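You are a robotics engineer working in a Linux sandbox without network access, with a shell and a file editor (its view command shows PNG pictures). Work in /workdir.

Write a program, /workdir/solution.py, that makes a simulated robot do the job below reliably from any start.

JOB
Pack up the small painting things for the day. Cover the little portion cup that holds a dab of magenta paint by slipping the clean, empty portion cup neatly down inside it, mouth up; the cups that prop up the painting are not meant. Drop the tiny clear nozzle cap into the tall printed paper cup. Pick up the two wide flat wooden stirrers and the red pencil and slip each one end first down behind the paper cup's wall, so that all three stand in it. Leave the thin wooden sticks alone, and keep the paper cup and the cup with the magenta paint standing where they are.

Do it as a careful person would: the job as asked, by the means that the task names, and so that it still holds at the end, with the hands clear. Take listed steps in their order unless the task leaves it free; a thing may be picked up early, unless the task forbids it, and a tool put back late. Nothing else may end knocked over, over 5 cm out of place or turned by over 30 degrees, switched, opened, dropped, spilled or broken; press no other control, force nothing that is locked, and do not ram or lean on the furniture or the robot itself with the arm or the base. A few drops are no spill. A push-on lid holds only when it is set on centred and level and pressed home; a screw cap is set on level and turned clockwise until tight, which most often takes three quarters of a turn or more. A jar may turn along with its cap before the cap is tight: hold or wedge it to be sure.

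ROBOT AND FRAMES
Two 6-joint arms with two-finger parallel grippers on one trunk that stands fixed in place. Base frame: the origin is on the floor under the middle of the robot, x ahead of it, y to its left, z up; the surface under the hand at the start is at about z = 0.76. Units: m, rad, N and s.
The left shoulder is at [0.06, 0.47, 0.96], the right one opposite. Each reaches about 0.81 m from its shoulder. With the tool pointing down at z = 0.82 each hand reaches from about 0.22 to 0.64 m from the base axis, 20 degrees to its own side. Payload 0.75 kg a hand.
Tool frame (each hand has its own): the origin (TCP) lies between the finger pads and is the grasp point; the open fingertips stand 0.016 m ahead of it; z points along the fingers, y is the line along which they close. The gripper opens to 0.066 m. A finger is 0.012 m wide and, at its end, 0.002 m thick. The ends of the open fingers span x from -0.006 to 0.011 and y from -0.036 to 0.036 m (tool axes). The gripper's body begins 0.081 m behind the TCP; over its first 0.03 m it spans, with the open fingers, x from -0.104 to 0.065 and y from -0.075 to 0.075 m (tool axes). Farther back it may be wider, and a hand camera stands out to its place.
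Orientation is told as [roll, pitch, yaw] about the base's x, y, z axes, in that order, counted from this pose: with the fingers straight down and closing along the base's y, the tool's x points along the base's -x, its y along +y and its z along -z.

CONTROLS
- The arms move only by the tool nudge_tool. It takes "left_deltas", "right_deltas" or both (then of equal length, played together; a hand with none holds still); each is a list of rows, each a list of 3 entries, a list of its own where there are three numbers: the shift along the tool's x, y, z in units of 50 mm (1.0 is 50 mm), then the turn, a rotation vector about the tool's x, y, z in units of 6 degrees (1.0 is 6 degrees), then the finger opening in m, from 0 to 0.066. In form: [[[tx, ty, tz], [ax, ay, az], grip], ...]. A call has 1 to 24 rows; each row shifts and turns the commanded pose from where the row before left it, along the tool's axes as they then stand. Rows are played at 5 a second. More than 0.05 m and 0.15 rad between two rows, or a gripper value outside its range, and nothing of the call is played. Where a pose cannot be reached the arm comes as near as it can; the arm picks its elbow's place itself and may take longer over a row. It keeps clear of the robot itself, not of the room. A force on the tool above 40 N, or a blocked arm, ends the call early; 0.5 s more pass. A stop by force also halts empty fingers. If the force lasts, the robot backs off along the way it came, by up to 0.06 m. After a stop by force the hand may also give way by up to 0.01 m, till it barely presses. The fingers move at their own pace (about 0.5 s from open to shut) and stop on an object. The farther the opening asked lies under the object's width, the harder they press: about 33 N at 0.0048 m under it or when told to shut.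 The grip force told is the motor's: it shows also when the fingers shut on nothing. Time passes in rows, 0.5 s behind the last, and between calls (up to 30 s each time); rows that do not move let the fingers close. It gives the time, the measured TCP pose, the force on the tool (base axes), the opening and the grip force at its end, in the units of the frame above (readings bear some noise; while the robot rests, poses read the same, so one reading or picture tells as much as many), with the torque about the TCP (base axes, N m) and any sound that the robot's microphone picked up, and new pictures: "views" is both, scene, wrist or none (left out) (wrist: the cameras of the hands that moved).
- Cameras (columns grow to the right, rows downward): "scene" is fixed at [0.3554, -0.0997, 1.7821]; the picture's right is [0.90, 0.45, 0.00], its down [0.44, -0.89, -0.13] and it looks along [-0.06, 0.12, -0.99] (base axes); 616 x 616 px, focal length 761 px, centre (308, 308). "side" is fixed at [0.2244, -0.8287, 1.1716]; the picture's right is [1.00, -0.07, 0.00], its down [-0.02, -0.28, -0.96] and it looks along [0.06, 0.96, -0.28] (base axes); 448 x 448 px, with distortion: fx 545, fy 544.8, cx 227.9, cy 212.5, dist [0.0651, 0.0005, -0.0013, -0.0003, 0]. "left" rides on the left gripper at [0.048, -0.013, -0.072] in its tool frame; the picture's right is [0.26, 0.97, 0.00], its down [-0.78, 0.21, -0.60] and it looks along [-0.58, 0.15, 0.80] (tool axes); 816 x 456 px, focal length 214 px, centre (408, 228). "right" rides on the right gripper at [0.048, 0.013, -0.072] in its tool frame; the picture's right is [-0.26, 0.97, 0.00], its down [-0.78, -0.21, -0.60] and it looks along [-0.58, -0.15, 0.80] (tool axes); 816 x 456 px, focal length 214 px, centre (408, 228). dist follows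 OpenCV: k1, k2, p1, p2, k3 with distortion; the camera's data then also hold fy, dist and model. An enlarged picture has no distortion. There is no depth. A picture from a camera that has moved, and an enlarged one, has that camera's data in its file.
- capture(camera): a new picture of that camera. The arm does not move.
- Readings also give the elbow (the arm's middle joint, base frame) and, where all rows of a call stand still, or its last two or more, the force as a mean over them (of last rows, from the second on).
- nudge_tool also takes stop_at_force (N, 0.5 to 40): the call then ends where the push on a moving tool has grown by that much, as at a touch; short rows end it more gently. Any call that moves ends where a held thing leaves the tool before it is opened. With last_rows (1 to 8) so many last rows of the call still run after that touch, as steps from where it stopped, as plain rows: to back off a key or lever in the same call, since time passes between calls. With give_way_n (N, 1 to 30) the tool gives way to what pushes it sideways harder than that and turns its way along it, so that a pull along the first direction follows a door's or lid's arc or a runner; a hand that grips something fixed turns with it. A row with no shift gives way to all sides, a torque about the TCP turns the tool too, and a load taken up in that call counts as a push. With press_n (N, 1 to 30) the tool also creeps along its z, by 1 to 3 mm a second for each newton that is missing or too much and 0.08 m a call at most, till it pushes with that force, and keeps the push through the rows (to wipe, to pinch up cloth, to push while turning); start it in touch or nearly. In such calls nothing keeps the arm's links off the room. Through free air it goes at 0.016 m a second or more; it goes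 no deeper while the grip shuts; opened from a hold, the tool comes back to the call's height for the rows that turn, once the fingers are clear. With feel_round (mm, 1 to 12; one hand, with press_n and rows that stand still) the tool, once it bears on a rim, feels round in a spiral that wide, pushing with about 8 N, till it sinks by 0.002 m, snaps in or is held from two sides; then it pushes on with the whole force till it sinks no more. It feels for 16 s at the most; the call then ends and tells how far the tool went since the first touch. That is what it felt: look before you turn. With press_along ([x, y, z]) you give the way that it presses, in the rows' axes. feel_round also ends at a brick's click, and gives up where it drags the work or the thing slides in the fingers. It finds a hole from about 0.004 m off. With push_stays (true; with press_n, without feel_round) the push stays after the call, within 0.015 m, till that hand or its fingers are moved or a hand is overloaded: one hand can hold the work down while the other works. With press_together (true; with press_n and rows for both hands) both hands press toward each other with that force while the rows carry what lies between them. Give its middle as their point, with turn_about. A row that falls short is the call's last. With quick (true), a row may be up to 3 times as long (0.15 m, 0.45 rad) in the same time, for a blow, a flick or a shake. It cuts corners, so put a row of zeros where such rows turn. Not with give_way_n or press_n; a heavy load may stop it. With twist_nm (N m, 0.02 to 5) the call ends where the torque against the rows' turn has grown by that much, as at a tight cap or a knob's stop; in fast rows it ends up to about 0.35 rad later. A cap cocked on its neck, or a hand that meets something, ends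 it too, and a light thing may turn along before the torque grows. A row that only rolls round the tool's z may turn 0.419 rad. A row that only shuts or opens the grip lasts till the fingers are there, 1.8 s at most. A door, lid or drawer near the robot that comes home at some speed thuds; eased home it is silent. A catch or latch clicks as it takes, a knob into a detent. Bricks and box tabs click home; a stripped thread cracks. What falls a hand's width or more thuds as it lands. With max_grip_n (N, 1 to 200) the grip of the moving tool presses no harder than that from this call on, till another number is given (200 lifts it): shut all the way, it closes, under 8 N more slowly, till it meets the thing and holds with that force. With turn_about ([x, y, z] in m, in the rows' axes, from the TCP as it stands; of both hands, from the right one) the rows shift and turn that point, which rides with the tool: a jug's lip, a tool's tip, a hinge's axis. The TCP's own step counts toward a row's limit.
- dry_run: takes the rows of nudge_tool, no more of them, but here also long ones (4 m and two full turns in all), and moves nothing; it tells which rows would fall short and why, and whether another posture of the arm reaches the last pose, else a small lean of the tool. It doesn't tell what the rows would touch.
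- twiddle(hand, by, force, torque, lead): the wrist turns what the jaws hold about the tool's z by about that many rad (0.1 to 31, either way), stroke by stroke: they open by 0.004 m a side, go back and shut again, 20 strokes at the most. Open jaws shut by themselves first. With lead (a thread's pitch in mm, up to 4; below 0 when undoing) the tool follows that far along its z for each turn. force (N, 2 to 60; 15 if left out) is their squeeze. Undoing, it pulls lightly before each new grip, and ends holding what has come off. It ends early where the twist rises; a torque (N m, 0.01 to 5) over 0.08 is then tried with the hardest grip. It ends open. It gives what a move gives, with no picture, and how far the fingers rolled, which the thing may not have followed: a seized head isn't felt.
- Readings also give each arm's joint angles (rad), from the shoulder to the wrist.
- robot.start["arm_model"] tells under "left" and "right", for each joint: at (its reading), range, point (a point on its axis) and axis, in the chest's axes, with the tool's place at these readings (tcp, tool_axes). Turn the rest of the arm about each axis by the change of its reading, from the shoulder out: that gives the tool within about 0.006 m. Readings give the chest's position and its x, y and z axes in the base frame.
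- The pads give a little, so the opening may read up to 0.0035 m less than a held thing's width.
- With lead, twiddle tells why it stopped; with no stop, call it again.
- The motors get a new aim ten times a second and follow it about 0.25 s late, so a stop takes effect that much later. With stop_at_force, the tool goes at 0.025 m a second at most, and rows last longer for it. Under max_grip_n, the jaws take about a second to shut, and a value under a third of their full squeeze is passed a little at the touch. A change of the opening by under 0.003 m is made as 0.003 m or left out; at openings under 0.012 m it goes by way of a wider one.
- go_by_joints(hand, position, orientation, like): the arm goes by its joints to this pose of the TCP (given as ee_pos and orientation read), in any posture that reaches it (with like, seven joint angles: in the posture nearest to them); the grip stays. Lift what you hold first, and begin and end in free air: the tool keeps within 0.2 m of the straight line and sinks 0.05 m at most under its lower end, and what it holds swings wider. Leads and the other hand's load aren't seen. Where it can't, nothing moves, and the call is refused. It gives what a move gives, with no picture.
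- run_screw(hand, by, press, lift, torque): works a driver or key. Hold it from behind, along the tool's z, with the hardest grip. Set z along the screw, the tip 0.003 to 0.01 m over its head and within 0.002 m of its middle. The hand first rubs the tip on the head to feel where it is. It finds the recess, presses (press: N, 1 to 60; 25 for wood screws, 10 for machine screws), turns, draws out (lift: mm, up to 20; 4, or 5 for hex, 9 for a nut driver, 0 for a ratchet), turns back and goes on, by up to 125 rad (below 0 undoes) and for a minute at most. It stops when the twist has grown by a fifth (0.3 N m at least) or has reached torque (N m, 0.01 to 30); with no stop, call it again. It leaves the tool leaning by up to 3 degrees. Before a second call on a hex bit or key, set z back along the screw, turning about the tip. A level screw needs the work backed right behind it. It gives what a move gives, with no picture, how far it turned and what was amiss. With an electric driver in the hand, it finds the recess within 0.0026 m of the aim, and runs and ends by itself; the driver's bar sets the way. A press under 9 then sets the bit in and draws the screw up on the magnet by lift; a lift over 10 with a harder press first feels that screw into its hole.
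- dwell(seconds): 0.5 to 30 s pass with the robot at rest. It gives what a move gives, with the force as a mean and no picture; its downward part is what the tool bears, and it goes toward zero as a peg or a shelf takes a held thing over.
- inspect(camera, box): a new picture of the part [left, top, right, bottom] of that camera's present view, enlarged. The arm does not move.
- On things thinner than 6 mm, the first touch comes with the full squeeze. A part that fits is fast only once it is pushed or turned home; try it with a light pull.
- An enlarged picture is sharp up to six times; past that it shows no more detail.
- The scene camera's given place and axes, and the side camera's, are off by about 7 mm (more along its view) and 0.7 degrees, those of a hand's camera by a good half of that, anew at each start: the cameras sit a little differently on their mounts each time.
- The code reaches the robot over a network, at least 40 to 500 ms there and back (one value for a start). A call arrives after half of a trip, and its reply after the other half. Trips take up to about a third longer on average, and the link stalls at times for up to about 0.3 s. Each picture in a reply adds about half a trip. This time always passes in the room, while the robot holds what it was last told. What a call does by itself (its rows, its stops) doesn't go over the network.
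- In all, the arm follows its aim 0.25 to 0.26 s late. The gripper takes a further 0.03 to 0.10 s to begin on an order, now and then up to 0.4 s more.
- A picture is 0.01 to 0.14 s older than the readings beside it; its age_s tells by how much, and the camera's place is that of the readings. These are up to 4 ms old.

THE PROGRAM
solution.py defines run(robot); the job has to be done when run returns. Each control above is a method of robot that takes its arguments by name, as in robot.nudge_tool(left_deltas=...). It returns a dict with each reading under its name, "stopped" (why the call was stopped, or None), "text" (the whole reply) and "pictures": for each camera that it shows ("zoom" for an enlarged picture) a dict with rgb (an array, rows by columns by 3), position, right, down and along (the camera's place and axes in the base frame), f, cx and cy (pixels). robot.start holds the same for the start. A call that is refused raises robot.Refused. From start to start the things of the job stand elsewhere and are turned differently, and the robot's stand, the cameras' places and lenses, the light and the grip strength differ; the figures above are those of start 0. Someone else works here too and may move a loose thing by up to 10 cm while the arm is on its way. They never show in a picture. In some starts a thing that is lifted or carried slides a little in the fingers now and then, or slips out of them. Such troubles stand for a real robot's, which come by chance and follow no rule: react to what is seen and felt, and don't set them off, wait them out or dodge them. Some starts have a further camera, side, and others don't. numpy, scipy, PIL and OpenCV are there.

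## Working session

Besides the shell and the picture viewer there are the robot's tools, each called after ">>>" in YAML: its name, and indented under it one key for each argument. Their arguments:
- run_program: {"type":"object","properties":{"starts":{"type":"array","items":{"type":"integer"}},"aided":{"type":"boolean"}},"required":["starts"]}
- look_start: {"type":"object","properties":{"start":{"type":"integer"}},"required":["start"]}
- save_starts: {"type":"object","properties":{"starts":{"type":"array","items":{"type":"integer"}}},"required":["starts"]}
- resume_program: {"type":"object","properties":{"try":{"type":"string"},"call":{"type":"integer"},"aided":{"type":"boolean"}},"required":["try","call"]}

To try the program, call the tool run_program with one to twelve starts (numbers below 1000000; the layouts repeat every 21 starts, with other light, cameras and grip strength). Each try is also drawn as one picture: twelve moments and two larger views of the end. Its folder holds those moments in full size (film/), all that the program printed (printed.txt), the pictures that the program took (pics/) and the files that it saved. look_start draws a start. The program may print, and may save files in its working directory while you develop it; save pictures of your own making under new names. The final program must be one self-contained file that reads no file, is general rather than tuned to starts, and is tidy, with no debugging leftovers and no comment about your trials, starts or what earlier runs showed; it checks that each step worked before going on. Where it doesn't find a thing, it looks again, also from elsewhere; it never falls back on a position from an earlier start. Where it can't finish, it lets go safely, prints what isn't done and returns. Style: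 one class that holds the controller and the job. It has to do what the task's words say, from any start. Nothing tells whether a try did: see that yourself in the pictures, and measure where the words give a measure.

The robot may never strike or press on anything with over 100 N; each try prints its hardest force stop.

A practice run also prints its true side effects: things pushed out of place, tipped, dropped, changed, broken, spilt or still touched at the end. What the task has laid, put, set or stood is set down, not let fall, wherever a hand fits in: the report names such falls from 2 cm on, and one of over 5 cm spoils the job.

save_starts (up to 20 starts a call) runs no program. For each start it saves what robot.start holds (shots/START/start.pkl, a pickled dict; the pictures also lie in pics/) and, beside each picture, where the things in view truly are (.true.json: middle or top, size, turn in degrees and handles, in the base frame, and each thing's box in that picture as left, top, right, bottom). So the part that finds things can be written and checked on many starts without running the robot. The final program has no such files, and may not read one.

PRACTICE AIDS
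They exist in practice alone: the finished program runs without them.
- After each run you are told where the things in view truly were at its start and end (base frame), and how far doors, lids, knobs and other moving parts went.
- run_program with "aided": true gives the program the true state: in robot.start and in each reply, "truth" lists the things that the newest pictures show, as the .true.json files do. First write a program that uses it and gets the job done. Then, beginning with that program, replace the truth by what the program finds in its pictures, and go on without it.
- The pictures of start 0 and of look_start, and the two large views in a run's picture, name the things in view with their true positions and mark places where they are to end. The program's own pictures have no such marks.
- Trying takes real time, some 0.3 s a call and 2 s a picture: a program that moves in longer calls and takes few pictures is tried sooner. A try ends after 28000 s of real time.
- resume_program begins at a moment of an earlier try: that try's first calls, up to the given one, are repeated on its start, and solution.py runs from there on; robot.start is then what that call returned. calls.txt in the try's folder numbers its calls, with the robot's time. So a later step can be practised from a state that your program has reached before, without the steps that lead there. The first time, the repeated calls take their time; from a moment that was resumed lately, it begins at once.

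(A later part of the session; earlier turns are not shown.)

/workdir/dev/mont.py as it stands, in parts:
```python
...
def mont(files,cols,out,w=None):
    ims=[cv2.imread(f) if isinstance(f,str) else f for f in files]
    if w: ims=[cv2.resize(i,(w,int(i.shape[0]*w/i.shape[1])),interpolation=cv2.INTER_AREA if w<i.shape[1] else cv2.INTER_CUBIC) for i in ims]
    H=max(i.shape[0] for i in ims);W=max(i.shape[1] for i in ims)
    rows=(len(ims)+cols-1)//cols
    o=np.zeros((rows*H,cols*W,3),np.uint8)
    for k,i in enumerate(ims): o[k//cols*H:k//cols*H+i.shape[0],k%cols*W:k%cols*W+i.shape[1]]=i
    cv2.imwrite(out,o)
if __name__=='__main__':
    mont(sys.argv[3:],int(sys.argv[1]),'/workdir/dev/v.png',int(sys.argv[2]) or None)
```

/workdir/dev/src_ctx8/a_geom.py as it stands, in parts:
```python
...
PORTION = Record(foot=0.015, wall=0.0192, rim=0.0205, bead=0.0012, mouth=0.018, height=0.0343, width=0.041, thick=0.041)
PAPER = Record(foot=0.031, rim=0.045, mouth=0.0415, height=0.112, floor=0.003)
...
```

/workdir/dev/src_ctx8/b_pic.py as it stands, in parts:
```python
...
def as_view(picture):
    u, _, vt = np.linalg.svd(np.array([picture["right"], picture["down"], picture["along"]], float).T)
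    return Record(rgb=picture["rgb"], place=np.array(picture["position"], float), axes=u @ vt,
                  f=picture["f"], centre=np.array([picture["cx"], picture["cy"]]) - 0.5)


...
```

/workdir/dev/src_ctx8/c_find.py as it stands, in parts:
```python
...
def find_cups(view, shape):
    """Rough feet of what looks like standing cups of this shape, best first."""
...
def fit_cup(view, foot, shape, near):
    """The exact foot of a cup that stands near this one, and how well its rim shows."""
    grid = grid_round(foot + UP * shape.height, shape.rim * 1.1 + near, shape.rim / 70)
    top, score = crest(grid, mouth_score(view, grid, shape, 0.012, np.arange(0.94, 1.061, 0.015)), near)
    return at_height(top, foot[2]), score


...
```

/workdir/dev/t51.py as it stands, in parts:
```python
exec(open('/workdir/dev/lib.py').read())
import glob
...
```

```bash
cd /workdir; cp src/*.py dev/src_ctx8/; python3 dev/final.py; grep -n -i -E "trace|debug|pickle|open\(|truth|start [0-9]|trial|earlier run|TODO|print\(" solution.py; sed -n 150,341p src/c_find.py
```

```text
unused var pose self
unused var holds self
unused var hand_view self
1875 lines; no docstring: ['score', 'score', 'misses', '__init__']
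1840:            print(f"Setback: {mishap}.")
1871:                print(f"Not done: the {name} is not packed.")
        outer &= (along > shape.painted / 2 + 0.002) | (across > shape.width / 2 + 0.002)
        scores.append(cv2.filter2D(image, -1, 1.5 * inner / inner.sum() - 0.5 * outer / outer.sum()))
    scores, found = np.array(scores), []
    while scores.max() > 0.45 and len(found) < 4:
        k, i, j = np.unravel_index(scores.argmax(), scores.shape)
        found.append(grid[i, j] + np.outer([-0.5, 0.5], heading(angles[k])) * shape.length)
        scores[:, segment_distance(grid, *found[-1]) < 0.014] = 0
    return found


def fit_stick(view, hidden, shape, ends, near):
    """The exact ends of a stick that lies near these, and the share of its length that shows."""
    step, middle, way = 0.0004, ends.mean(0), unit(ends[1] - ends[0])
    across = np.cross(UP, way)
    s, t = (step * np.arange(-round(half / step), round(half / step) + 1)
            for half in (shape.length / 2 + near + 0.005, shape.width / 2 + near + 0.005))
    image = stick_image(view, hidden, shape, middle + s[:, None, None] * way + t[:, None] * across)
    cells = 2 * round(shape.width / step / 2) + 1
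    band = blur(cv2.blur(image, (cells, 5)) - 0.5 * cv2.blur(image, (cells + 16, 5)), 1.5)
    best = band.argmax(1)
    good = (band.max(1) > 0.2) & (abs(t[best]) < near)
    if good.sum() * step < 0.02:
        return ends, 0.0
    shift, slope = least_squares(lambda x: x[0] + x[1] * s[good] - t[best[good]], [np.median(t[best[good]]), 0],
                                 loss="cauchy", f_scale=0.0005, x_scale=[0.001, 0.02]).x
    column = np.clip(np.round((shift + slope * s - t[0]) / step), 0, len(t) - 1).astype(int)
    profile = cv2.blur(image, (cells // 3, 1))[np.arange(len(s)), column]
    sums = ndimage.uniform_filter1d(profile, round(shape.painted / step), mode="constant")
    sums = np.where(abs(s) <= near, sums, -1)
    slide = s[sums > sums.max() - 0.002].mean()
    middle, way = middle + slide * way + (shift + slope * slide) * across, unit(way + slope * across)
    shown = (good & (abs(shift + slope * s - t[best]) < 0.0015)).sum() * step / shape.painted
    wrong = (profile[abs(s - slide) < shape.painted / 2] < -0.25).mean()
    return middle + np.outer([-0.5, 0.5], way) * shape.length, float(shown - 2 * wrong)


def search(score, size, count=1200):
    """The values that score best, by rounds of random draws that close in on them.

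    score(draws, stage) rates many draws at once; stage runs from 0, lenient, to 2, exact.
    Each value is expected to be 0, give or take 1.
    """
    random = np.random.default_rng(0)
    middle, cover = np.zeros(size), np.eye(size)
    for stage, number in ((0, 5), (0, 1), (0, 1), (1, 1), (1, 1), (1, 1), (2, 1), (2, 1), (2, 1)):
        draws = random.multivariate_normal(middle, cover, number * count)
        draws[0] = middle
        best = draws[np.argsort(0.01 * (draws ** 2).sum(1) - score(draws, stage))[:25]]
        best = best[np.linalg.norm(best - best[0], axis=1) < 1.5]
        middle = best.mean(0)
        cover = (best - middle).T @ (best - middle) / len(best) + cover / 8
    return middle


def fit_pose(scorer, ends, axes, spread):
    """The ends near these that the scorer rates best, and their score.

    spread tells how far the second end may shift along the axes, and the thing turn about them.
    """
    def moved(draws):
        shifts, turns = (part @ axes.T for part in np.hsplit(draws * spread, 2))
        return ends[1] + shifts[:, None] + (ends - ends[1]) @ rot(turns).swapaxes(1, 2)
    best = moved(search(lambda draws, stage: scorer(moved(draws), stage), 6)[None])
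    return best[0], float(scorer(best, 2)[0])


def contour(eye, shape, ends):
    """Points on the edges of a round thing in each of many poses, their directions and weights.

    An edge that runs on beyond the ends of the cap is not its flank, and weighs against it.
    """
    foot, top = ends[:, :1], ends[:, 1:]
    axis = unit(top - foot)
    side = unit(np.cross(axis, eye - foot))
    front = np.cross(side, axis)
    angles = np.linspace(0, 2 * np.pi, 28, endpoint=False)[:, None]
    out, tangent = np.cos(angles) * front + np.sin(angles) * side, np.cos(angles) * side - np.sin(angles) * front
    rim = top - shape.bead * axis + (shape.rim - shape.bead) * out
    bead = shape.bead * unit(np.cross(tangent, eye - rim))
    shares = np.tile(np.r_[-0.6, -0.35, np.linspace(0.08, 0.92, 8), 1.35, 1.6], 2)[:, None]
    signs = np.repeat([-1, 1], 12)[:, None]
    flank = foot + shares * (top - foot) + signs * (shape.foot + shares * (shape.wall - shape.foot)) * side
    inside = abs(shares[:, 0] - 0.5) < 0.5
    facing = ((eye - foot - shape.foot * out) * out).sum(-1) > 0
    oblique = np.minimum(4 * np.linalg.norm(np.cross(axis, unit(eye - foot)), axis=-1) ** 2, 1)
    if shape is CAP:
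        weights = [np.full(facing.shape, share) for share in (0.5, 0.5, 1.0)] + [oblique * np.where(inside, 4, -6)]
    else:
        from_top = ((eye - top) * axis).sum(-1) > 0
        weights = [np.where(from_top, 1.0, facing * (0.2 + 0.8 * oblique))] * 2
        weights += [np.where(from_top, facing * oblique, 1.0), oblique * inside]
    return (np.concatenate([rim + bead, rim - bead, foot + shape.foot * out, flank], 1),
            np.concatenate([tangent] * 3 + [np.broadcast_to(axis, flank.shape)], 1), np.concatenate(weights, 1))


def outline_scorer(view, hidden, shape, near, faint=0.02):
    """A function that rates poses of a round thing, given by its ends, by the picture's edges."""
    scale = pixels_per_mm(view, near)
    grey = blur(log_grey(view), max(0.15 * scale, 0.7))
    slope = (cv2.Sobel(grey, -1, 1, 0) + 1j * cv2.Sobel(grey, -1, 0, 1)) / 8 * scale
    field = (slope / np.hypot(abs(slope), np.hypot(faint, 1.2 * blur(abs(slope), 1.5 * scale)))) ** 2 * ~hidden
    field = np.dstack([field.real, field.imag]).astype(np.float32)
    fields = [blur(field, spread * scale) for spread in (0.9, 0.4, 0.15)]

    def score(ends, stage):
        points, ways, weights = contour(view.place, shape, ends)
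        values, seen = sample(view, fields[stage], points)
        way = (project(view, points + 0.0002 * ways) - project(view, points)) @ [1, 1j]
        fits = -((values @ [1, -1j]) * (way / (abs(way) + 1e-9)) ** 2).real
        fits = np.where(weights < 0, np.maximum(fits, 0), fits)
        return (fits * seen * weights).sum(1) / np.maximum(weights, 0).sum(1)
    return score


def resting(shape, spots, yaw, tilt):
    """The ends of a round thing that rests at each of these spots, its axis tilted from upright."""
    ends = np.outer([-0.5, 0.5], heading(yaw) * np.sin(tilt) + UP * np.cos(tilt)) * shape.height
    return spots[:, None] + ends - UP * (ends[:, 2] - np.sin(tilt) * np.array(radii(shape))).min()


def lying_tilt(shape):
    return np.arctan2(shape.height, shape.rim - shape.foot)


def fit_round(view, hidden, shape, spot, near):
    """The ends of a round thing that rests near a spot either way up or on its side, and their score."""
    scorer = outline_scorer(view, hidden, shape, spot)
    spots = grid_round(spot, near, 0.0012).reshape(-1, 3)
    spots = spots[np.linalg.norm(spots - spot, axis=1) <= near]
    postures = [(0.0, [0.0]), (lying_tilt(shape), np.radians(np.arange(0, 180 if shape is CAP else 360, 7.5)))]
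    fits = []
    for tilt, yaws in postures + [(np.pi, [0.0])] * (shape is PORTION):
        poses = [resting(shape, spots, yaw, tilt) for yaw in yaws]
        best = np.concatenate(poses)[np.concatenate([scorer(part, 0) for part in poses]).argmax()]
        fits.append(fit_pose(scorer, best, np.eye(3), [0.0012, 0.0012, 0.0003, 0.01, 0.01, 0.08]))
    return max(fits, key=lambda fit: fit[1])


def stick_scorer(views, shape, near, shares, hand=()):
    """A function that rates poses of a stick by its colour in several pictures at once.

    The colour has to show at these shares of the way from the first end, and not beyond that end.
    What the hand's parts hide is left out, and what belongs to known sticks counts for nothing.
    """
    fields = []
    for view in views:
        scale = pixels_per_mm(view, near)
        hidden = grow(hull_mask(view, hand), round(5 * scale)) & grow(brightness(view) < 0.45, round(scale))
        shown = np.float32(~hidden)
        colour = blur(stick_colour(view, shape), 0.4 * scale)
        wide = cv2.dilate(colour, np.ones((2 * round(1.5 * scale) + 1,) * 2))
        layers = (wide, 2.5), (wide, 1.5), (wide, 1.0), (colour, 250 * shape.width)
        *softened, middle = (blur(image * shown, spread * scale) / (blur(shown, spread * scale) + 1e-3)
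                             for image, spread in layers)
        fields.append([np.dstack([(0.6 * soft + 0.4 * middle) * shown, shown]) for soft in softened])

    def score(ends, stage, known=()):
        free, way = ends[:, :1], ends[:, 1:] - ends[:, :1]
        points = free + shares[:, None] * way
        unknown = np.prod([segment_distance(points, *other) > shape.width for other in known], 0)
        values = []
        for view, field in zip(views, fields):
            ray = unit(free - view.place)
            beyond = free + unit(np.cross(ray, np.cross(ray, way))) * (shape.thick / 2 + 0.004)
            colour, shown = np.moveaxis(sample(view, field[stage], np.hstack([points, beyond]))[0], -1, 0)
            along = ((colour[:, :-1] * unknown).sum(1) + 0.2) / (shown[:, :-1].sum(1) + 0.4)
            values.append(along - 0.2 * colour[:, -1])
        return 0.7 * np.min(values, 0) + 0.3 * np.mean(values, 0)
    return score


def find_standing(views, paper, shape, expected, most):
    """The ends, top first, of the sticks of this shape that stand in the paper cup.

    Those beyond the expected number have to show more clearly.
    """
    feet = grid_round(paper.ends[0] + UP * PAPER.floor, PAPER.foot, 0.005).reshape(-1, 3)
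    feet = feet[np.linalg.norm(feet - feet.mean(0), axis=1) < PAPER.foot - 0.003]
    rests = np.vstack([circle(paper.ends[1], PAPER.mouth - inset, 72) for inset in (0.002, 0.007, 0.014, 0.022)])
    poses = np.array(list(product(rests, feet)))
    poses[:, 0] = poses[:, 1] + unit(poses[:, 0] - poses[:, 1]) * shape.length
    found, shares = [], 1 - np.linspace(0.110, 0.145, 10) / shape.length
    scorer = partial(stick_scorer(views, shape, paper.ends[1], shares), known=found)
    while len(found) < most:
        rough = poses[scorer(poses, 0).argmax()]
        ends, score = fit_pose(scorer, rough, np.eye(3), [0.004, 0.004, 0.002, 0.03, 0.03, 0])
        if score < (0.2 if len(found) < expected else 0.45):
            break
        found.append(ends)
    return found
```

```bash
cd /workdir; cat src/d_cal.py
```

```text
# ---------------------------------------------------------------------------- calibration

CHART_STEP, PATCH = 0.0015, 9
CHART = np.stack(np.meshgrid(np.arange(0.15, 0.75, CHART_STEP), np.arange(-0.46, 0.46, CHART_STEP),
                             [TABLE], indexing="ij"), -1)[:, :, 0]


def chart_point(cells):
    return CHART[0, 0] + CHART_STEP * np.concatenate([cells, np.zeros_like(cells[..., :1])], -1)


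def table_pattern(view, hidden):
    """The table's fine pattern as seen from straight above, and where the picture shows it."""
    rgb, seen = sample(view, view.rgb.astype(np.float32), CHART)
    seen &= sample(view, hidden.astype(np.float32), CHART)[0] == 0
    log = np.log(rgb + 10)
    log = np.dstack([0.5 * log.mean(2), log[..., 0] - log[..., 1], log[..., 2] - log[..., 1]])
    weight = seen.astype(np.float32)
    fine, coarse = (blur(log * weight[..., None], sigma) / (blur(weight, sigma)[..., None] + 1e-4)
                    for sigma in (1.2, 5))
    return (fine - coarse) * weight[..., None], seen


def find_marks(view, hidden, sticks):
    """Paint spots and ends of sticks in the overhead picture that a hand camera can find again."""
    pattern, seen = table_pattern(view, dark_parts(view, 0.65) | hidden)
    gx, gy = cv2.Sobel(pattern, -1, 1, 0) / 8, cv2.Sobel(pattern, -1, 0, 1) / 8
    xx, xy, yy = (blur(m.sum(2), 3) for m in (gx * gx, gx * gy, gy * gy))
    strength = np.sqrt(np.maximum((xx + yy) / 2 - np.hypot((xx - yy) / 2, xy), 0))
    inner = ndimage.minimum_filter(seen, 2 * PATCH - 3, mode="constant")
    inner[:PATCH + 1] = inner[-PATCH - 1:] = inner[:, :PATCH + 1] = inner[:, -PATCH - 1:] = False
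    busy = np.linalg.norm(pattern, axis=2)
    spots = []
    for stick in sticks:
        way = unit(stick.ends[1] - stick.ends[0])
        for point in stick.ends.mean(0) + np.outer([-1, 1], way) * (stick.shape.painted / 2 - 0.002):
            on_table = cast(view, project(view, point), TABLE)
            cell = np.clip(np.round((on_table - CHART[0, 0])[:2] / CHART_STEP), 0, np.array(inner.shape) - 1)
            spots.append((*cell.astype(int), point[2]))
    for i, j in peaks(strength * inner, 7, 0.002):
        ring = np.round(circle(np.array([i, j, 0]), PATCH + 1)[:, :2]).astype(int)
        alone = np.median(busy[tuple(ring.T)]) < 0.35 * busy[i - 3:i + 4, j - 3:j + 4].max()
        if alone and all(segment_distance(CHART[i, j], *stick.ends) > 0.02 for stick in sticks):
            spots.append((i, j, TABLE))
    return [Record(cell=np.array([i, j]), pixel=project(view, CHART[i, j]), z=z,
                   patch=pattern[i - PATCH:i + PATCH + 1, j - PATCH:j + PATCH + 1])
            for i, j, z in spots if inner[i, j]][:60]


def likeness(view, hidden, marks, reach):
    """For each mark, how well the picture matches it at shifts of up to reach cells."""
    pattern, seen = table_pattern(view, hidden)
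    side = 2 * PATCH + 1
    pattern = np.pad(pattern, ((reach + PATCH,) * 2,) * 2 + ((0, 0),))
    energy = cv2.boxFilter((pattern ** 2).sum(2), -1, (side, side), normalize=False)[PATCH:-PATCH, PATCH:-PATCH]
    whole = np.pad(cv2.blur(seen.astype(np.float32), (side - 4, side - 4)) > 0.97, reach)
    scores = []
    for mark in marks:
        i, j = mark.cell
        window = np.s_[i:i + 2 * reach + 1, j:j + 2 * reach + 1]
        area = pattern[i:i + 2 * reach + side, j:j + 2 * reach + side]
        own = (mark.patch ** 2).sum()
        theirs = np.maximum(energy[window], 0.2 * own)
        score = cv2.matchTemplate(area, mark.patch, cv2.TM_CCORR) / np.sqrt(own * theirs)
        scores.append(score * np.sqrt(np.minimum(1, 5 * own / theirs)) * whole[window])
    return np.array(scores)


def summit(score):
    """Where a score peaks, to a fraction of a cell; None if that is at its border."""
    i, j = np.unravel_index(score.argmax(), score.shape)
    s = score[max(i - 1, 0):i + 2, max(j - 1, 0):j + 2]
    if s.shape != (3, 3) or s.min() <= 0:
        return None
    cross = (s[2, 2] + s[0, 0] - s[2, 0] - s[0, 2]) / 4
    bend = np.array([[s[2, 1] + s[0, 1] - 2 * s[1, 1], cross], [cross, s[1, 2] + s[1, 0] - 2 * s[1, 1]]])
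    if np.linalg.det(bend) <= 0:
        return None
    slope = np.array([s[2, 1] - s[0, 1], s[1, 2] - s[1, 0]]) / 2
    return np.array([i, j]) - np.clip(np.linalg.solve(bend, slope), -1, 1)


def match_marks(view, hidden, marks, reach):
    """The marks that the picture shows near their expected places, and their pixels in it."""
    found, pixels = [], []
    for mark, score in zip(marks, likeness(view, hidden, marks, reach)):
        top = summit(score)
        if top is not None and score.max() > 0.7:
            found.append(mark)
            pixels.append(project(view, chart_point(mark.cell + top - reach)))
    return found, np.array(pixels).reshape(-1, 2)


def align_roughly(view, hidden, marks):
    """The view, turned and shifted so that it fits the marks; it may be many degrees off."""
    reach = 55
    scores = np.maximum(likeness(view, hidden, marks, reach) - 0.4, 0) ** 2
    scores = ndimage.uniform_filter(ndimage.maximum_filter(scores, (1, 11, 11)), (1, 5, 5))
    points = chart_point(np.array([mark.cell for mark in marks], float))
    turns = rot(np.radians(list(product(np.arange(-12, 12.1, 1.2), repeat=3))))
    ray = (points - view.place) @ turns
    seen_at = view.place + ray * (TABLE - view.place[2]) / np.minimum(ray[..., 2:], -1e-3)
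    cells = np.clip(np.round((seen_at - points)[..., :2] / CHART_STEP), -reach, reach).astype(int)
    votes = scores[np.arange(len(marks)), cells[..., 0] + reach, cells[..., 1] + reach]
    view = placed(view, view.place, turns[(votes * (abs(cells) < reach).all(-1)).sum(1).argmax()] @ view.axes)
    for reach in (12, 7):
        found, pixels = match_marks(view, hidden, marks, reach)
        if len(found) < 4:
            break
        points = chart_point(np.array([mark.cell for mark in found], float))
        fit = least_squares(lambda e: np.r_[(project(shifted(view, e), points) - pixels).ravel(), e * 50],
                            np.zeros(6), loss="cauchy", f_scale=2, x_scale=0.01)
        view = shifted(view, fit.x)
    return view


def tip_in_camera(arm, views, width):
    """The middle between the open fingertips in the camera's frame, from their inner corners.

    The fingers are what stays dark in all of these pictures.
    """
    view = Record(**{**vars(views[0]), "rgb": np.max([view.rgb for view in views], 0)})
    corners = TIP + np.array([[TIP_HALF_WIDTH, -width / 2, 0], [TIP_HALF_WIDTH, width / 2, 0]])
    local = (corners - TIP) @ arm.camera_axes
    dark = cv2.morphologyEx((brightness(view) < 0.52).astype(np.uint8), cv2.MORPH_OPEN, np.ones((3, 3)))
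    _, labels = cv2.connectedComponents(dark)
    found = []
    for side, corner in zip((-1, 1), local):
        def pixel(offset):
            point = arm.tip_in_camera + corner + np.array(offset) @ arm.camera_axes
            return view.centre + view.f * point[:2] / point[2]
        expected = pixel([0, 0, 0])
        u, v = np.clip(pixel([-0.003, side * 0.009, -0.022]), 0, np.array(dark.shape[::-1]) - 1).astype(int)
        finger = np.argwhere((labels == labels[v, u]) & (dark > 0))[:, ::-1]
        finger = finger[np.linalg.norm(finger - expected, axis=1) < 0.15 * view.f]
        if len(finger) < 100:
            return arm.tip_in_camera
        outward = unit(pixel([0.001, -side * 0.001, 0]) - expected)
        found.append(finger[np.argsort(finger @ outward)[-3:]].mean(0) + outward)

    def misses(tip):
        points = tip + local
        return (view.centre + view.f * points[:, :2] / points[:, 2:] - found).ravel()
    fit = least_squares(misses, arm.tip_in_camera, x_scale=0.001)
    return fit.x if abs(fit.fun).max() < 0.012 * view.f else arm.tip_in_camera


def adjust(arms, scene, sightings, start):
    """Errors of the overhead camera and of both arms that best explain all sightings of marks.

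    Also returns each sighting's misses, in units of what is to be expected.
    """
    doubt = np.r_[SCENE_DOUBT, ARM_DOUBT, ARM_DOUBT]
    groups = []
    for k, arm in enumerate(arms):
        own = [s for s in sightings if s.arm is arm]
        if own:
            which = np.concatenate([np.full(len(s.z), i) for i, s in enumerate(own)])
            groups.append((arm, slice(6 + 18 * k, 24 + 18 * k), np.array([s.q for s in own]), which,
                           *(np.concatenate([getattr(s, key) for s in own])
                             for key in ("overhead", "z", "seen", "doubt"))))

    def misses(x):
        error, out = x * doubt, []
        for arm, part, q, which, overhead, z, seen, spread in groups:
            places, axes = camera_pose(arm, q, error[part])
            points = cast(shifted(scene, error[:6]), overhead, z)
            local = np.einsum("ki,kij->kj", points - places[which], axes[which])
            out.append((local[:, :2] / np.maximum(local[:, 2:], 0.01) - seen) / spread[:, None])
        return np.vstack(out)

    def softened(x, width):
        miss = misses(x)
        size = np.maximum((miss ** 2).sum(1, keepdims=True) / width ** 2, 1e-9)
        return np.r_[(miss * np.sqrt(np.log1p(size) / size)).ravel(), x]
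    x = start / doubt
    for width in (8.0, 2.0):
        x = least_squares(softened, x, args=(width,), ftol=1e-4, max_nfev=30).x
    return x * doubt, np.linalg.norm(misses(x), axis=1)


def sighting(arm, q, view, marks, pixels):
    z = np.array([mark.z for mark in marks])
    depth = (cast(view, pixels, z) - view.place) @ view.axes[:, 2]
    return Record(arm=arm, q=q, overhead=np.array([mark.pixel for mark in marks]), z=z,
                  seen=(pixels - view.centre) / view.f, doubt=np.hypot(0.002, 0.0005 / np.maximum(depth, 0.03)))
```

>>> run_program:
  starts: [1000,1001,1002,1003,1004,1005,1006,1007,1008,1009,1010,1011]

```text
start 1000: the program ran to its end; ended at 432 s after 207 calls; force stops 0; side effects: none; picture: runs/035_start1000/film.png
truly, at the start (base frame, m): clean portion cup middle [0.45, 0.1, 0.777], turned -90.0 degrees; clean portion cup middle [0.383, 0.102, 0.777], turned 40.0 degrees; nozzle cap middle [0.334, 0.013, 0.775], turned 11.0 degrees; paper cup middle [0.463, 0.002, 0.816], turned -19.0 degrees; wide stirrer middle [0.45, 0.22, 0.761], turned 0.0 degrees; wide stirrer middle [0.39, 0.17, 0.761], turned 0.0 degrees; pencil middle [0.454, -0.117, 0.764], turned 164.0 degrees; small riser cup middle [0.679, 0.153, 0.78], turned -90.0 degrees
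truly, at the end (base frame, m): clean portion cup middle [0.382, 0.102, 0.799], turned -89.0 degrees; clean portion cup middle [0.382, 0.102, 0.777], turned 40.0 degrees; nozzle cap middle [0.456, 0.004, 0.772], turned 51.0 degrees; paper cup middle [0.463, 0.002, 0.816], turned -19.0 degrees; wide stirrer middle [0.474, 0.033, 0.838], turned -104.0 degrees; wide stirrer middle [0.488, -0.014, 0.838], turned -13.0 degrees; pencil middle [0.461, 0.034, 0.849], turned 99.0 degrees; lid middle [0.6, -0.4, 0.842], turned -90.0 degrees; black paint tub middle [0.6, -0.4, 0.803], turned -90.0 degrees

start 1001: the program ran to its end; ended at 417 s after 206 calls; force stops 0; side effects: none; picture: runs/035_start1001/film.png
truly, at the start (base frame, m): clean portion cup middle [0.435, 0.08, 0.777], turned -65.0 degrees; clean portion cup middle [0.348, 0.071, 0.777], turned 60.0 degrees; nozzle cap middle [0.29, 0.042, 0.775], turned -154.0 degrees; paper cup middle [0.47, -0.01, 0.816], turned -90.0 degrees; wide stirrer middle [0.45, 0.22, 0.761], turned 0.0 degrees; wide stirrer middle [0.392, 0.167, 0.761], turned -163.0 degrees; pencil middle [0.45, -0.14, 0.764], turned -90.0 degrees
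truly, at the end (base frame, m): clean portion cup middle [0.348, 0.072, 0.799], turned -65.0 degrees; clean portion cup middle [0.348, 0.072, 0.777], turned 61.0 degrees; nozzle cap middle [0.499, -0.014, 0.78], turned -130.0 degrees; paper cup middle [0.485, -0.024, 0.816], turned -80.0 degrees; wide stirrer middle [0.484, -0.047, 0.834], turned 116.0 degrees; wide stirrer middle [0.502, -0.033, 0.832], turned -37.0 degrees; pencil middle [0.477, -0.048, 0.845], turned -76.0 degrees; lid middle [0.6, -0.4, 0.842], turned -90.0 degrees; black paint tub middle [0.6, -0.4, 0.803], turned -90.0 degrees

start 1002: the program ran to its end; ended at 611 s after 248 calls; force stops 0; side effects: none; picture: runs/035_start1002/film.png
truly, at the start (base frame, m): clean portion cup middle [0.45, 0.05, 0.777], turned -90.0 degrees; clean portion cup middle [0.377, 0.054, 0.777], turned 84.0 degrees; nozzle cap middle [0.339, -0.027, 0.775], turned -110.0 degrees; paper cup middle [0.456, -0.044, 0.816], turned -23.0 degrees; wide stirrer middle [0.45, 0.17, 0.761], turned 0.0 degrees; wide stirrer middle [0.39, 0.12, 0.761], turned 0.0 degrees; pencil middle [0.472, -0.206, 0.764], turned -42.0 degrees
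truly, at the end (base frame, m): clean portion cup middle [0.377, 0.054, 0.799], turned -89.0 degrees; clean portion cup middle [0.377, 0.054, 0.777], turned 84.0 degrees; nozzle cap middle [0.453, -0.049, 0.772], turned 149.0 degrees; paper cup middle [0.456, -0.044, 0.816], turned -23.0 degrees; wide stirrer middle [0.431, -0.027, 0.839], turned -25.0 degrees; wide stirrer middle [0.488, -0.051, 0.839], turned -24.0 degrees; pencil middle [0.481, -0.023, 0.85], turned 37.0 degrees; lid middle [0.6, -0.45, 0.842], turned -90.0 degrees; black paint tub middle [0.6, -0.45, 0.803], turned -90.0 degrees
Setback: the wide stirrer is not where it was.
Setback: the left arm stopped: stopped in row 9 (left hand): the held thing left the tool; the commanded pose is now the measured one.

start 1003: the program ran to its end; ended at 493 s after 240 calls; force stops 0; side effects: none; picture: runs/035_start1003/film.png
truly, at the start (base frame, m): clean portion cup middle [0.396, 0.034, 0.777], turned -8.0 degrees; clean portion cup middle [0.305, 0.021, 0.777], turned -169.0 degrees; nozzle cap middle [0.322, -0.2, 0.775], turned 156.0 degrees; paper cup middle [0.393, -0.052, 0.816], turned 92.0 degrees; wide stirrer middle [0.4, 0.174, 0.761], turned 27.0 degrees; wide stirrer middle [0.34, 0.12, 0.761], turned 0.0 degrees; pencil middle [0.41, -0.203, 0.764], turned -76.0 degrees; lid middle [0.55, -0.45, 0.842], turned -90.0 degrees; small riser cup middle [0.626, -0.045, 0.78], turned -90.0 degrees; stir stick middle [0.691, -0.22, 0.824], turned -99.0 degrees
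truly, at the end (base frame, m): clean portion cup middle [0.306, 0.021, 0.799], turned -8.0 degrees; clean portion cup middle [0.306, 0.021, 0.777], turned -169.0 degrees; nozzle cap middle [0.404, -0.054, 0.772], turned 72.0 degrees; paper cup middle [0.393, -0.052, 0.816], turned 92.0 degrees; wide stirrer middle [0.363, -0.039, 0.838], turned 156.0 degrees; wide stirrer middle [0.398, -0.08, 0.839], turned 95.0 degrees; pencil middle [0.366, -0.073, 0.85], turned -136.0 degrees; lid middle [0.55, -0.45, 0.842], turned -90.0 degrees; black paint tub middle [0.55, -0.45, 0.803], turned -90.0 degrees
Setback: the nozzle cap is not where it was.

start 1004: the program ran to its end; ended at 491 s after 213 calls; force stops 0; side effects: none; picture: runs/035_start1004/film.png
truly, at the start (base frame, m): clean portion cup middle [0.456, 0.04, 0.777], turned 170.0 degrees; clean portion cup middle [0.337, 0.032, 0.777], turned 53.0 degrees; nozzle cap middle [0.391, 0.048, 0.775], turned 12.0 degrees; paper cup middle [0.47, -0.06, 0.816], turned -90.0 degrees; wide stirrer middle [0.444, 0.181, 0.761], turned 2.0 degrees; wide stirrer middle [0.38, 0.125, 0.761], turned -152.0 degrees; pencil middle [0.45, -0.19, 0.764], turned -90.0 degrees
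truly, at the end (base frame, m): clean portion cup middle [0.336, 0.032, 0.799], turned 169.0 degrees; clean portion cup middle [0.336, 0.033, 0.777], turned 53.0 degrees; nozzle cap middle [0.471, -0.065, 0.772], turned -151.0 degrees; paper cup middle [0.469, -0.063, 0.816], turned -90.0 degrees; wide stirrer middle [0.456, -0.067, 0.83], turned 38.0 degrees; wide stirrer middle [0.482, -0.083, 0.838], turned 84.0 degrees; pencil middle [0.462, -0.094, 0.85], turned -98.0 degrees; lid middle [0.6, -0.45, 0.842], turned -90.0 degrees; black paint tub middle [0.6, -0.45, 0.803], turned -90.0 degrees

start 1005: the program ran to its end; ended at 456 s after 203 calls; force stops 0; side effects: none; picture: runs/035_start1005/film.png
truly, at the start (base frame, m): clean portion cup middle [0.389, 0.052, 0.777], turned -97.0 degrees; clean portion cup middle [0.307, 0.059, 0.777], turned 31.0 degrees; nozzle cap middle [0.344, -0.156, 0.775], turned 163.0 degrees; paper cup middle [0.42, -0.06, 0.816], turned -90.0 degrees; wide stirrer middle [0.388, 0.166, 0.761], turned -169.0 degrees; wide stirrer middle [0.34, 0.12, 0.761], turned 0.0 degrees; pencil middle [0.4, -0.19, 0.764], turned -90.0 degrees; small riser cup middle [0.626, -0.045, 0.78], turned -90.0 degrees
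truly, at the end (base frame, m): clean portion cup middle [0.307, 0.059, 0.799], turned -98.0 degrees; clean portion cup middle [0.307, 0.059, 0.777], turned 31.0 degrees; nozzle cap middle [0.438, -0.051, 0.78], turned 163.0 degrees; paper cup middle [0.42, -0.06, 0.816], turned -90.0 degrees; wide stirrer middle [0.407, -0.082, 0.838], turned 68.0 degrees; wide stirrer middle [0.423, -0.039, 0.838], turned 77.0 degrees; pencil middle [0.393, -0.042, 0.85], turned 149.0 degrees; lid middle [0.55, -0.45, 0.842], turned -90.0 degrees; black paint tub middle [0.55, -0.45, 0.803], turned -90.0 degrees

start 1006: the program ran to its end; ended at 484 s after 231 calls; force stops 0; side effects: none; picture: runs/035_start1006/film.png
truly, at the start (base frame, m): clean portion cup middle [0.414, 0.041, 0.777], turned -9.0 degrees; clean portion cup middle [0.313, 0.06, 0.777], turned 44.0 degrees; nozzle cap middle [0.369, -0.178, 0.775], turned -160.0 degrees; paper cup middle [0.42, -0.06, 0.816], turned -90.0 degrees; wide stirrer middle [0.411, 0.168, 0.761], turned -16.0 degrees; wide stirrer middle [0.34, 0.12, 0.761], turned 0.0 degrees; pencil middle [0.4, -0.19, 0.764], turned -90.0 degrees; lid middle [0.55, -0.45, 0.842], turned -90.0 degrees; small riser cup middle [0.629, 0.103, 0.78], turned -90.0 degrees; small riser cup middle [0.626, -0.045, 0.78], turned -90.0 degrees; stir stick middle [0.691, -0.22, 0.824], turned -99.0 degrees
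truly, at the end (base frame, m): clean portion cup middle [0.313, 0.06, 0.799], turned 29.0 degrees; clean portion cup middle [0.313, 0.06, 0.777], turned 44.0 degrees; nozzle cap middle [0.44, -0.055, 0.78], turned -148.0 degrees; paper cup middle [0.42, -0.06, 0.816], turned -90.0 degrees; wide stirrer middle [0.389, -0.05, 0.839], turned -22.0 degrees; wide stirrer middle [0.434, -0.043, 0.833], turned 53.0 degrees; pencil middle [0.402, -0.033, 0.85], turned 118.0 degrees; lid middle [0.55, -0.45, 0.842], turned -90.0 degrees; black paint tub middle [0.55, -0.45, 0.803], turned -90.0 degrees
Setback: the clean cup is not where it was.

start 1007: the program ran to its end; ended at 534 s after 240 calls; force stops 0; side effects: none; picture: runs/035_start1007/film.png
truly, at the start (base frame, m): clean portion cup middle [0.5, 0.05, 0.777], turned -90.0 degrees; clean portion cup middle [0.422, 0.049, 0.777], turned 34.0 degrees; nozzle cap middle [0.369, -0.001, 0.775], turned 116.0 degrees; paper cup middle [0.52, -0.06, 0.816], turned -90.0 degrees; wide stirrer middle [0.508, 0.163, 0.761], turned 174.0 degrees; wide stirrer middle [0.455, 0.125, 0.761], turned 174.0 degrees; pencil middle [0.508, -0.184, 0.764], turned 9.0 degrees
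truly, at the end (base frame, m): clean portion cup middle [0.421, 0.05, 0.799], turned -90.0 degrees; clean portion cup middle [0.421, 0.05, 0.777], turned 34.0 degrees; nozzle cap middle [0.528, -0.043, 0.78], turned 93.0 degrees; paper cup middle [0.52, -0.06, 0.816], turned -90.0 degrees; wide stirrer middle [0.531, -0.086, 0.836], turned -98.0 degrees; wide stirrer middle [0.514, -0.084, 0.835], turned -96.0 degrees; pencil middle [0.553, -0.061, 0.849], turned 168.0 degrees
Setback: the pencil is not where it was.

start 1008: the program ran to its end; ended at 444 s after 220 calls; force stops 0; side effects: none; picture: runs/035_start1008/film.png
truly, at the start (base frame, m): clean portion cup middle [0.395, 0.032, 0.777], turned 85.0 degrees; clean portion cup middle [0.289, 0.059, 0.777], turned -141.0 degrees; nozzle cap middle [0.334, -0.04, 0.775], turned 0.0 degrees; paper cup middle [0.425, -0.057, 0.816], turned 87.0 degrees; wide stirrer middle [0.405, 0.16, 0.761], turned -177.0 degrees; wide stirrer middle [0.332, 0.117, 0.761], turned -3.0 degrees; pencil middle [0.391, -0.196, 0.764], turned -132.0 degrees; small riser cup middle [0.629, 0.103, 0.78], turned -90.0 degrees; small riser cup middle [0.626, -0.045, 0.78], turned -90.0 degrees; lid middle [0.55, -0.45, 0.842], turned -90.0 degrees; stir stick middle [0.691, -0.22, 0.824], turned -99.0 degrees
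truly, at the end (base frame, m): clean portion cup middle [0.289, 0.059, 0.799], turned 84.0 degrees; clean portion cup middle [0.289, 0.06, 0.777], turned -141.0 degrees; nozzle cap middle [0.431, -0.071, 0.78], turned 43.0 degrees; paper cup middle [0.425, -0.057, 0.816], turned 87.0 degrees; wide stirrer middle [0.439, -0.03, 0.838], turned 77.0 degrees; wide stirrer middle [0.392, -0.057, 0.839], turned 179.0 degrees; pencil middle [0.41, -0.03, 0.848], turned 118.0 degrees; lid middle [0.55, -0.45, 0.842], turned -90.0 degrees; black paint tub middle [0.55, -0.45, 0.803], turned -90.0 degrees
Setback: the nozzle cap is not where it was.

start 1009: the program ran to its end; ended at 405 s after 203 calls; force stops 0; side effects: none; picture: runs/035_start1009/film.png
truly, at the start (base frame, m): clean portion cup middle [0.506, 0.09, 0.777], turned 102.0 degrees; clean portion cup middle [0.401, 0.095, 0.777], turned 145.0 degrees; nozzle cap middle [0.368, -0.089, 0.775], turned 111.0 degrees; paper cup middle [0.506, -0.004, 0.816], turned 7.0 degrees; wide stirrer middle [0.484, 0.214, 0.761], turned 12.0 degrees; wide stirrer middle [0.44, 0.17, 0.761], turned 0.0 degrees; pencil middle [0.498, -0.12, 0.764], turned -154.0 degrees
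truly, at the end (base frame, m): clean portion cup middle [0.4, 0.095, 0.799], turned 103.0 degrees; clean portion cup middle [0.4, 0.096, 0.777], turned 145.0 degrees; nozzle cap middle [0.505, -0.004, 0.772], turned -27.0 degrees; paper cup middle [0.506, -0.004, 0.816], turned 7.0 degrees; wide stirrer middle [0.533, -0.022, 0.839], turned -19.0 degrees; wide stirrer middle [0.533, -0.001, 0.839], turned -164.0 degrees; pencil middle [0.473, -0.004, 0.85], turned 175.0 degrees; lid middle [0.65, -0.4, 0.842], turned -90.0 degrees

start 1010: the program ran to its end; ended at 531 s after 253 calls; force stops 0; side effects: none; picture: runs/035_start1010/film.png
truly, at the start (base frame, m): clean portion cup middle [0.409, 0.037, 0.777], turned 22.0 degrees; clean portion cup middle [0.288, 0.05, 0.777], turned 72.0 degrees; nozzle cap middle [0.323, -0.015, 0.775], turned -6.0 degrees; paper cup middle [0.42, -0.06, 0.816], turned -90.0 degrees; wide stirrer middle [0.402, 0.176, 0.761], turned 16.0 degrees; wide stirrer middle [0.34, 0.12, 0.761], turned 0.0 degrees; pencil middle [0.378, -0.191, 0.764], turned 179.0 degrees; small riser cup middle [0.629, 0.103, 0.78], turned -90.0 degrees
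truly, at the end (base frame, m): clean portion cup middle [0.288, 0.05, 0.799], turned 125.0 degrees; clean portion cup middle [0.288, 0.05, 0.777], turned 72.0 degrees; nozzle cap middle [0.437, -0.057, 0.78], turned -5.0 degrees; paper cup middle [0.42, -0.06, 0.816], turned -90.0 degrees; wide stirrer middle [0.403, -0.086, 0.838], turned 58.0 degrees; wide stirrer middle [0.398, -0.046, 0.836], turned 148.0 degrees; pencil middle [0.427, -0.089, 0.848], turned -73.0 degrees; lid middle [0.55, -0.45, 0.842], turned -90.0 degrees; black paint tub middle [0.55, -0.45, 0.803], turned -90.0 degrees
Setback: the clean cup is not where it was.
Setback: the left arm stopped: stopped in row 5 (left hand): the held thing left the tool; the commanded pose is now the measured one.

start 1011: the program ran to its end; ended at 512 s after 269 calls; force stops 0; side effects: none; picture: runs/035_start1011/film.png
truly, at the start (base frame, m): clean portion cup middle [0.5, 0.05, 0.777], turned -90.0 degrees; clean portion cup middle [0.428, 0.055, 0.777], turned 123.0 degrees; nozzle cap middle [0.374, -0.011, 0.775], turned -110.0 degrees; paper cup middle [0.52, -0.06, 0.816], turned -90.0 degrees; wide stirrer middle [0.506, 0.188, 0.761], turned -21.0 degrees; wide stirrer middle [0.433, 0.126, 0.761], turned 170.0 degrees; pencil middle [0.491, -0.172, 0.764], turned -12.0 degrees
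truly, at the end (base frame, m): clean portion cup middle [0.427, 0.062, 0.799], turned -124.0 degrees; clean portion cup middle [0.427, 0.063, 0.777], turned 127.0 degrees; nozzle cap middle [0.517, -0.064, 0.772], turned 156.0 degrees; paper cup middle [0.52, -0.06, 0.816], turned -90.0 degrees; wide stirrer middle [0.532, -0.087, 0.839], turned 96.0 degrees; wide stirrer middle [0.526, -0.029, 0.838], turned 112.0 degrees; pencil middle [0.548, -0.044, 0.85], turned -149.0 degrees; lid middle [0.65, -0.45, 0.842], turned -90.0 degrees
Setback: the clean cup is not where it was.
Setback: the left arm stopped: stopped in row 3 (left hand): the held thing left the tool; the commanded pose is now the measured one.
```

```bash
cd /workdir; ls runs/035_start1001 runs/035_start1001/film; ls runs/035_start1001/pics | grep png | tr '\n' ' '; echo; sed -n 60,210p runs/035_start1001/calls.txt | grep -v nudge | tr '\n' ';' | cut -c1-2500
```

```text
runs/035_start1001:
calls.txt
film
film.png
pics
printed.txt
solution.py

runs/035_start1001/film:
00_0s.png
01_23s.png
02_48s.png
03_87s.png
04_114s.png
05_136s.png
06_167s.png
07_201s.png
08_258s.png
09_315s.png
10_355s.png
11_417s.png
000_left.png 000_right.png 000_scene.png 000_side.png 004_scene.png 005_zoom.png 008_left.png 009_zoom.png 011_left.png 012_zoom.png 015_left.png 016_zoom.png 018_left.png 019_zoom.png 022_left.png 023_zoom.png 028_right.png 029_zoom.png 031_right.png 032_zoom.png 035_right.png 036_zoom.png 038_right.png 039_zoom.png 042_right.png 043_zoom.png 046_scene.png 047_zoom.png 053_left.png 054_zoom.png 056_zoom.png 065_zoom.png 066_zoom.png 071_zoom.png 079_zoom.png 085_zoom.png 092_scene.png 093_zoom.png 098_right.png 099_zoom.png 102_zoom.png 109_zoom.png 117_zoom.png 124_scene.png 125_zoom.png 129_left.png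 130_zoom.png 132_zoom.png 147_zoom.png 148_zoom.png 159_scene.png 160_zoom.png 161_zoom.png 162_zoom.png 163_zoom.png 166_left.png 167_zoom.png 169_zoom.png 186_zoom.png 187_zoom.png 199_scene.png 200_zoom.png 201_zoom.png 202_zoom.png 203_zoom.png 205_right.png 206_zoom.png 209_zoom.png 223_zoom.png 224_zoom.png 235_scene.png 236_zoom.png 237_zoom.png 238_zoom.png 239_zoom.png 
66 118.4 s inspect;71 126.1 s inspect;75 136.4 s go_by_joints;76 136.5 s capture;77 139.7 s inspect;81 151.2 s capture;82 151.9 s inspect;84 155.2 s inspect;90 168.5 s inspect;97 185.3 s inspect;101 200.5 s go_by_joints;102 200.6 s capture;103 203.7 s inspect;106 219.4 s capture;107 220.0 s inspect;109 222.6 s inspect;122 247.4 s inspect;123 247.6 s inspect;132 268.2 s go_by_joints;133 268.4 s capture;134 270.9 s inspect;135 273.3 s inspect;136 273.4 s inspect;137 273.6 s inspect;139 283.1 s capture;140 283.9 s inspect;142 286.4 s inspect;158 312.8 s inspect;159 313.0 s inspect;168 335.9 s go_by_joints;169 336.0 s capture;170 338.9 s inspect;171 341.0 s inspect;172 341.2 s inspect;173 341.3 s inspect;175 352.0 s capture;176 352.6 s inspect;178 355.1 s inspect;191 386.3 s inspect;192 386.5 s inspect;201 411.2 s go_by_joints;202 411.4 s capture;203 413.9 s inspect;204 416.9 s inspect;205 417.1 s inspect;206 417.3 s inspect;
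```

View /workdir/runs/035_start1001/film.png

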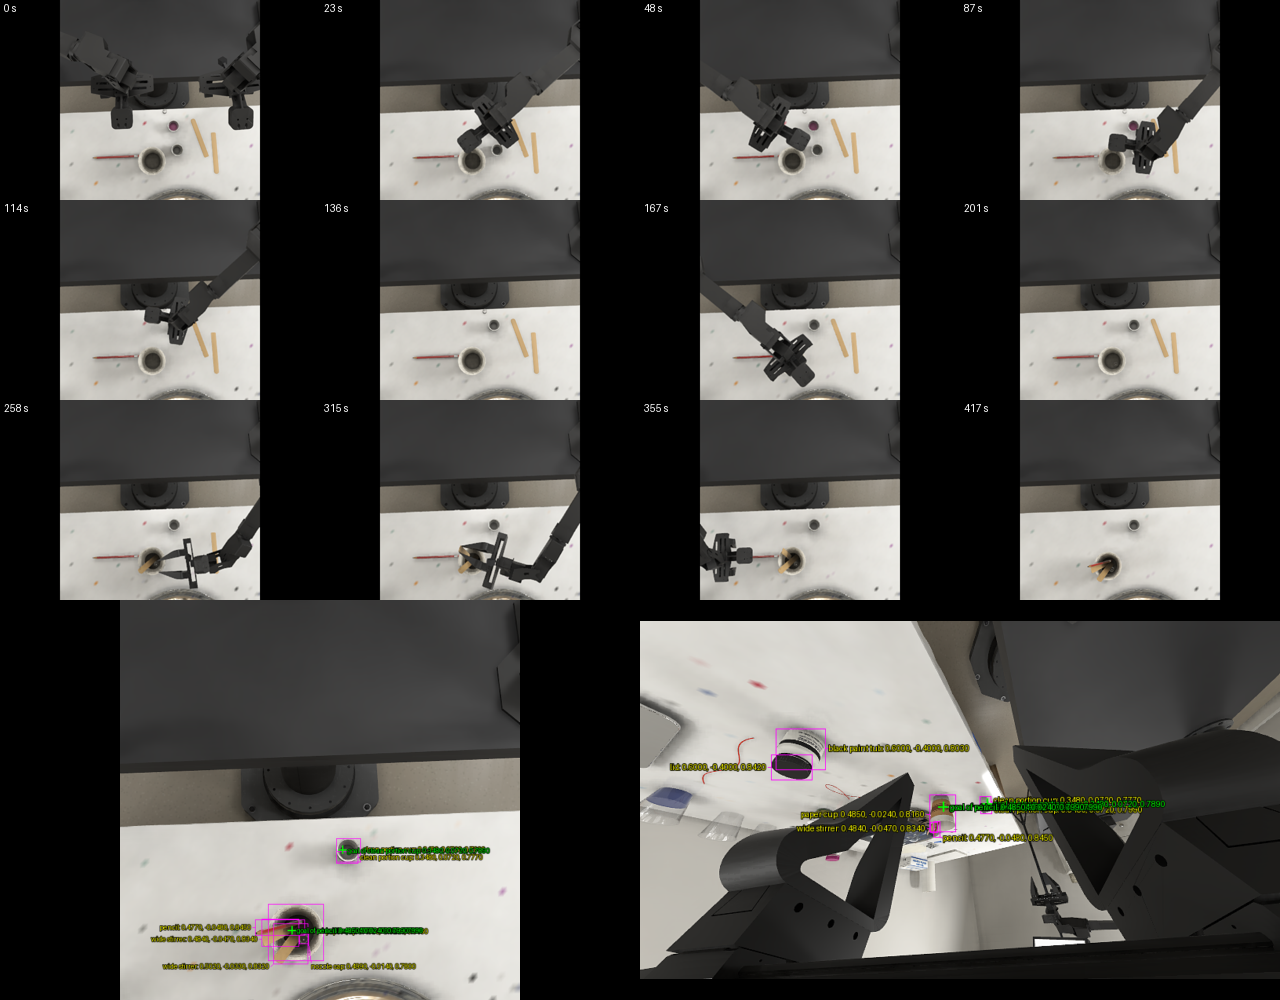

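```bash
cd /workdir; cat dev/lib.py | head -30; cat dev/mont.py; cat > dev/t53.py <<'E'
exec(open('/workdir/dev/lib.py').read())
import json,glob
from PIL import Image
def load(p):
    j=json.load(open(p[:-4]+'.json')); j['rgb']=np.array(Image.open(p).convert('RGB')); return as_view(j)
d='/workdir/runs/'+sys.argv[1]+'/pics/'
for p in sorted(glob.glob(d+'*_scene.png'))[1:]:
    v=load(p); f=find_cups(v,PAPER)
    print(p[-13:], np.round(fit_cup(v,f[0],PAPER,0.004)[0][:2]*1000,1) if f else None, [np.round(fit_cup(v,g,PORTION,0.003)[0][:2]*1000,1).tolist() for g in find_cups(v,PORTION)])
if len(sys.argv)>2:
    ims=[]
    for n in sys.argv[2].split(','):
        im=cv2.imread(glob.glob(d+n+'_*.png')[0]); h,w=im.shape[:2]; im=cv2.resize(im[:,(w-h)//2:(w+h)//2],(456,456)); cv2.putText(im,n,(5,30),0,1,(0,255,0),2); ims.append(im)
    mont(ims,4,'/workdir/dev/v.png',400)
E
python3 dev/t53.py 035_start1011; python3 dev/t53.py 035_start1001 186,187,201,202,223,224,237,238; sed -n 188,202p runs/035_start1001/calls.txt
```

```text
import sys,pickle,time,glob,json,os
sys.path.insert(0,'/workdir/dev'); from mont import mont
for _f in sorted(glob.glob('/workdir/src/*.py')): exec(compile(open(_f).read(),_f,'exec'))
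np.set_printoptions(precision=2,suppress=True,linewidth=200)
def shot(s):
    st=pickle.load(open(f'/workdir/shots/{s}/start.pkl','rb'))
    T=json.load(open(glob.glob(f'/workdir/shots/{s}/pics/*scene*.true.json')[0]))['things']
    return st,T
import sys,cv2,numpy as np
def mont(files,cols,out,w=None):
    ims=[cv2.imread(f) if isinstance(f,str) else f for f in files]
    if w: ims=[cv2.resize(i,(w,int(i.shape[0]*w/i.shape[1])),interpolation=cv2.INTER_AREA if w<i.shape[1] else cv2.INTER_CUBIC) for i in ims]
    H=max(i.shape[0] for i in ims);W=max(i.shape[1] for i in ims)
    rows=(len(ims)+cols-1)//cols
    o=np.zeros((rows*H,cols*W,3),np.uint8)
    for k,i in enumerate(ims): o[k//cols*H:k//cols*H+i.shape[0],k%cols*W:k%cols*W+i.shape[1]]=i
    cv2.imwrite(out,o)
if __name__=='__main__':
    mont(sys.argv[3:],int(sys.argv[1]),'/workdir/dev/v.png',int(sys.argv[2]) or None)
004_scene.png [521.4 -57.7] [[431.4, 57.0], [501.8, 51.6]]
046_scene.png [521.3 -57.8] [[431.3, 57.0], [501.8, 51.6]]
064_scene.png [520.8 -56.8] [[551.6, 20.5], [431.3, 57.0]]
120_scene.png [521.4 -57.8] [[430.4, 63.5]]
153_scene.png [521.3 -57.7] [[430.4, 63.5]]
186_scene.png [522.2 -57.9] [[430.4, 63.5]]
216_scene.png [522.3 -57.9] [[430.4, 63.5]]
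253_scene.png [521.2 -58.6] [[430.4, 63.5]]
302_scene.png [522.  -57.3] [[430.5, 63.5]]
004_scene.png [471.4  -0.4] [[351.9, 79.9], [437.6, 88.3]]
046_scene.png [471.5  -0.4] [[351.8, 79.9], [437.6, 88.3]]
092_scene.png [471.5  -0.7] [[348.7, 82.3]]
124_scene.png [471.5  -0.7] [[348.6, 82.3]]
159_scene.png [471.6  -0.9] [[348.6, 82.3]]
199_scene.png [472.3  -1.1] [[348.6, 82.3], [456.5, 7.7]]
235_scene.png [493.3 -24.8] [[348.6, 82.3]]
188 378.3 s nudge_tool
189 382.4 s nudge_tool
190 386.2 s nudge_tool
191 386.3 s inspect
192 386.5 s inspect
193 388.1 s nudge_tool
194 391.4 s nudge_tool
195 393.6 s nudge_tool
196 395.4 s nudge_tool
197 397.5 s nudge_tool
198 399.7 s nudge_tool
199 405.2 s nudge_tool
200 410.4 s nudge_tool
201 411.2 s go_by_joints
202 411.4 s capture
```

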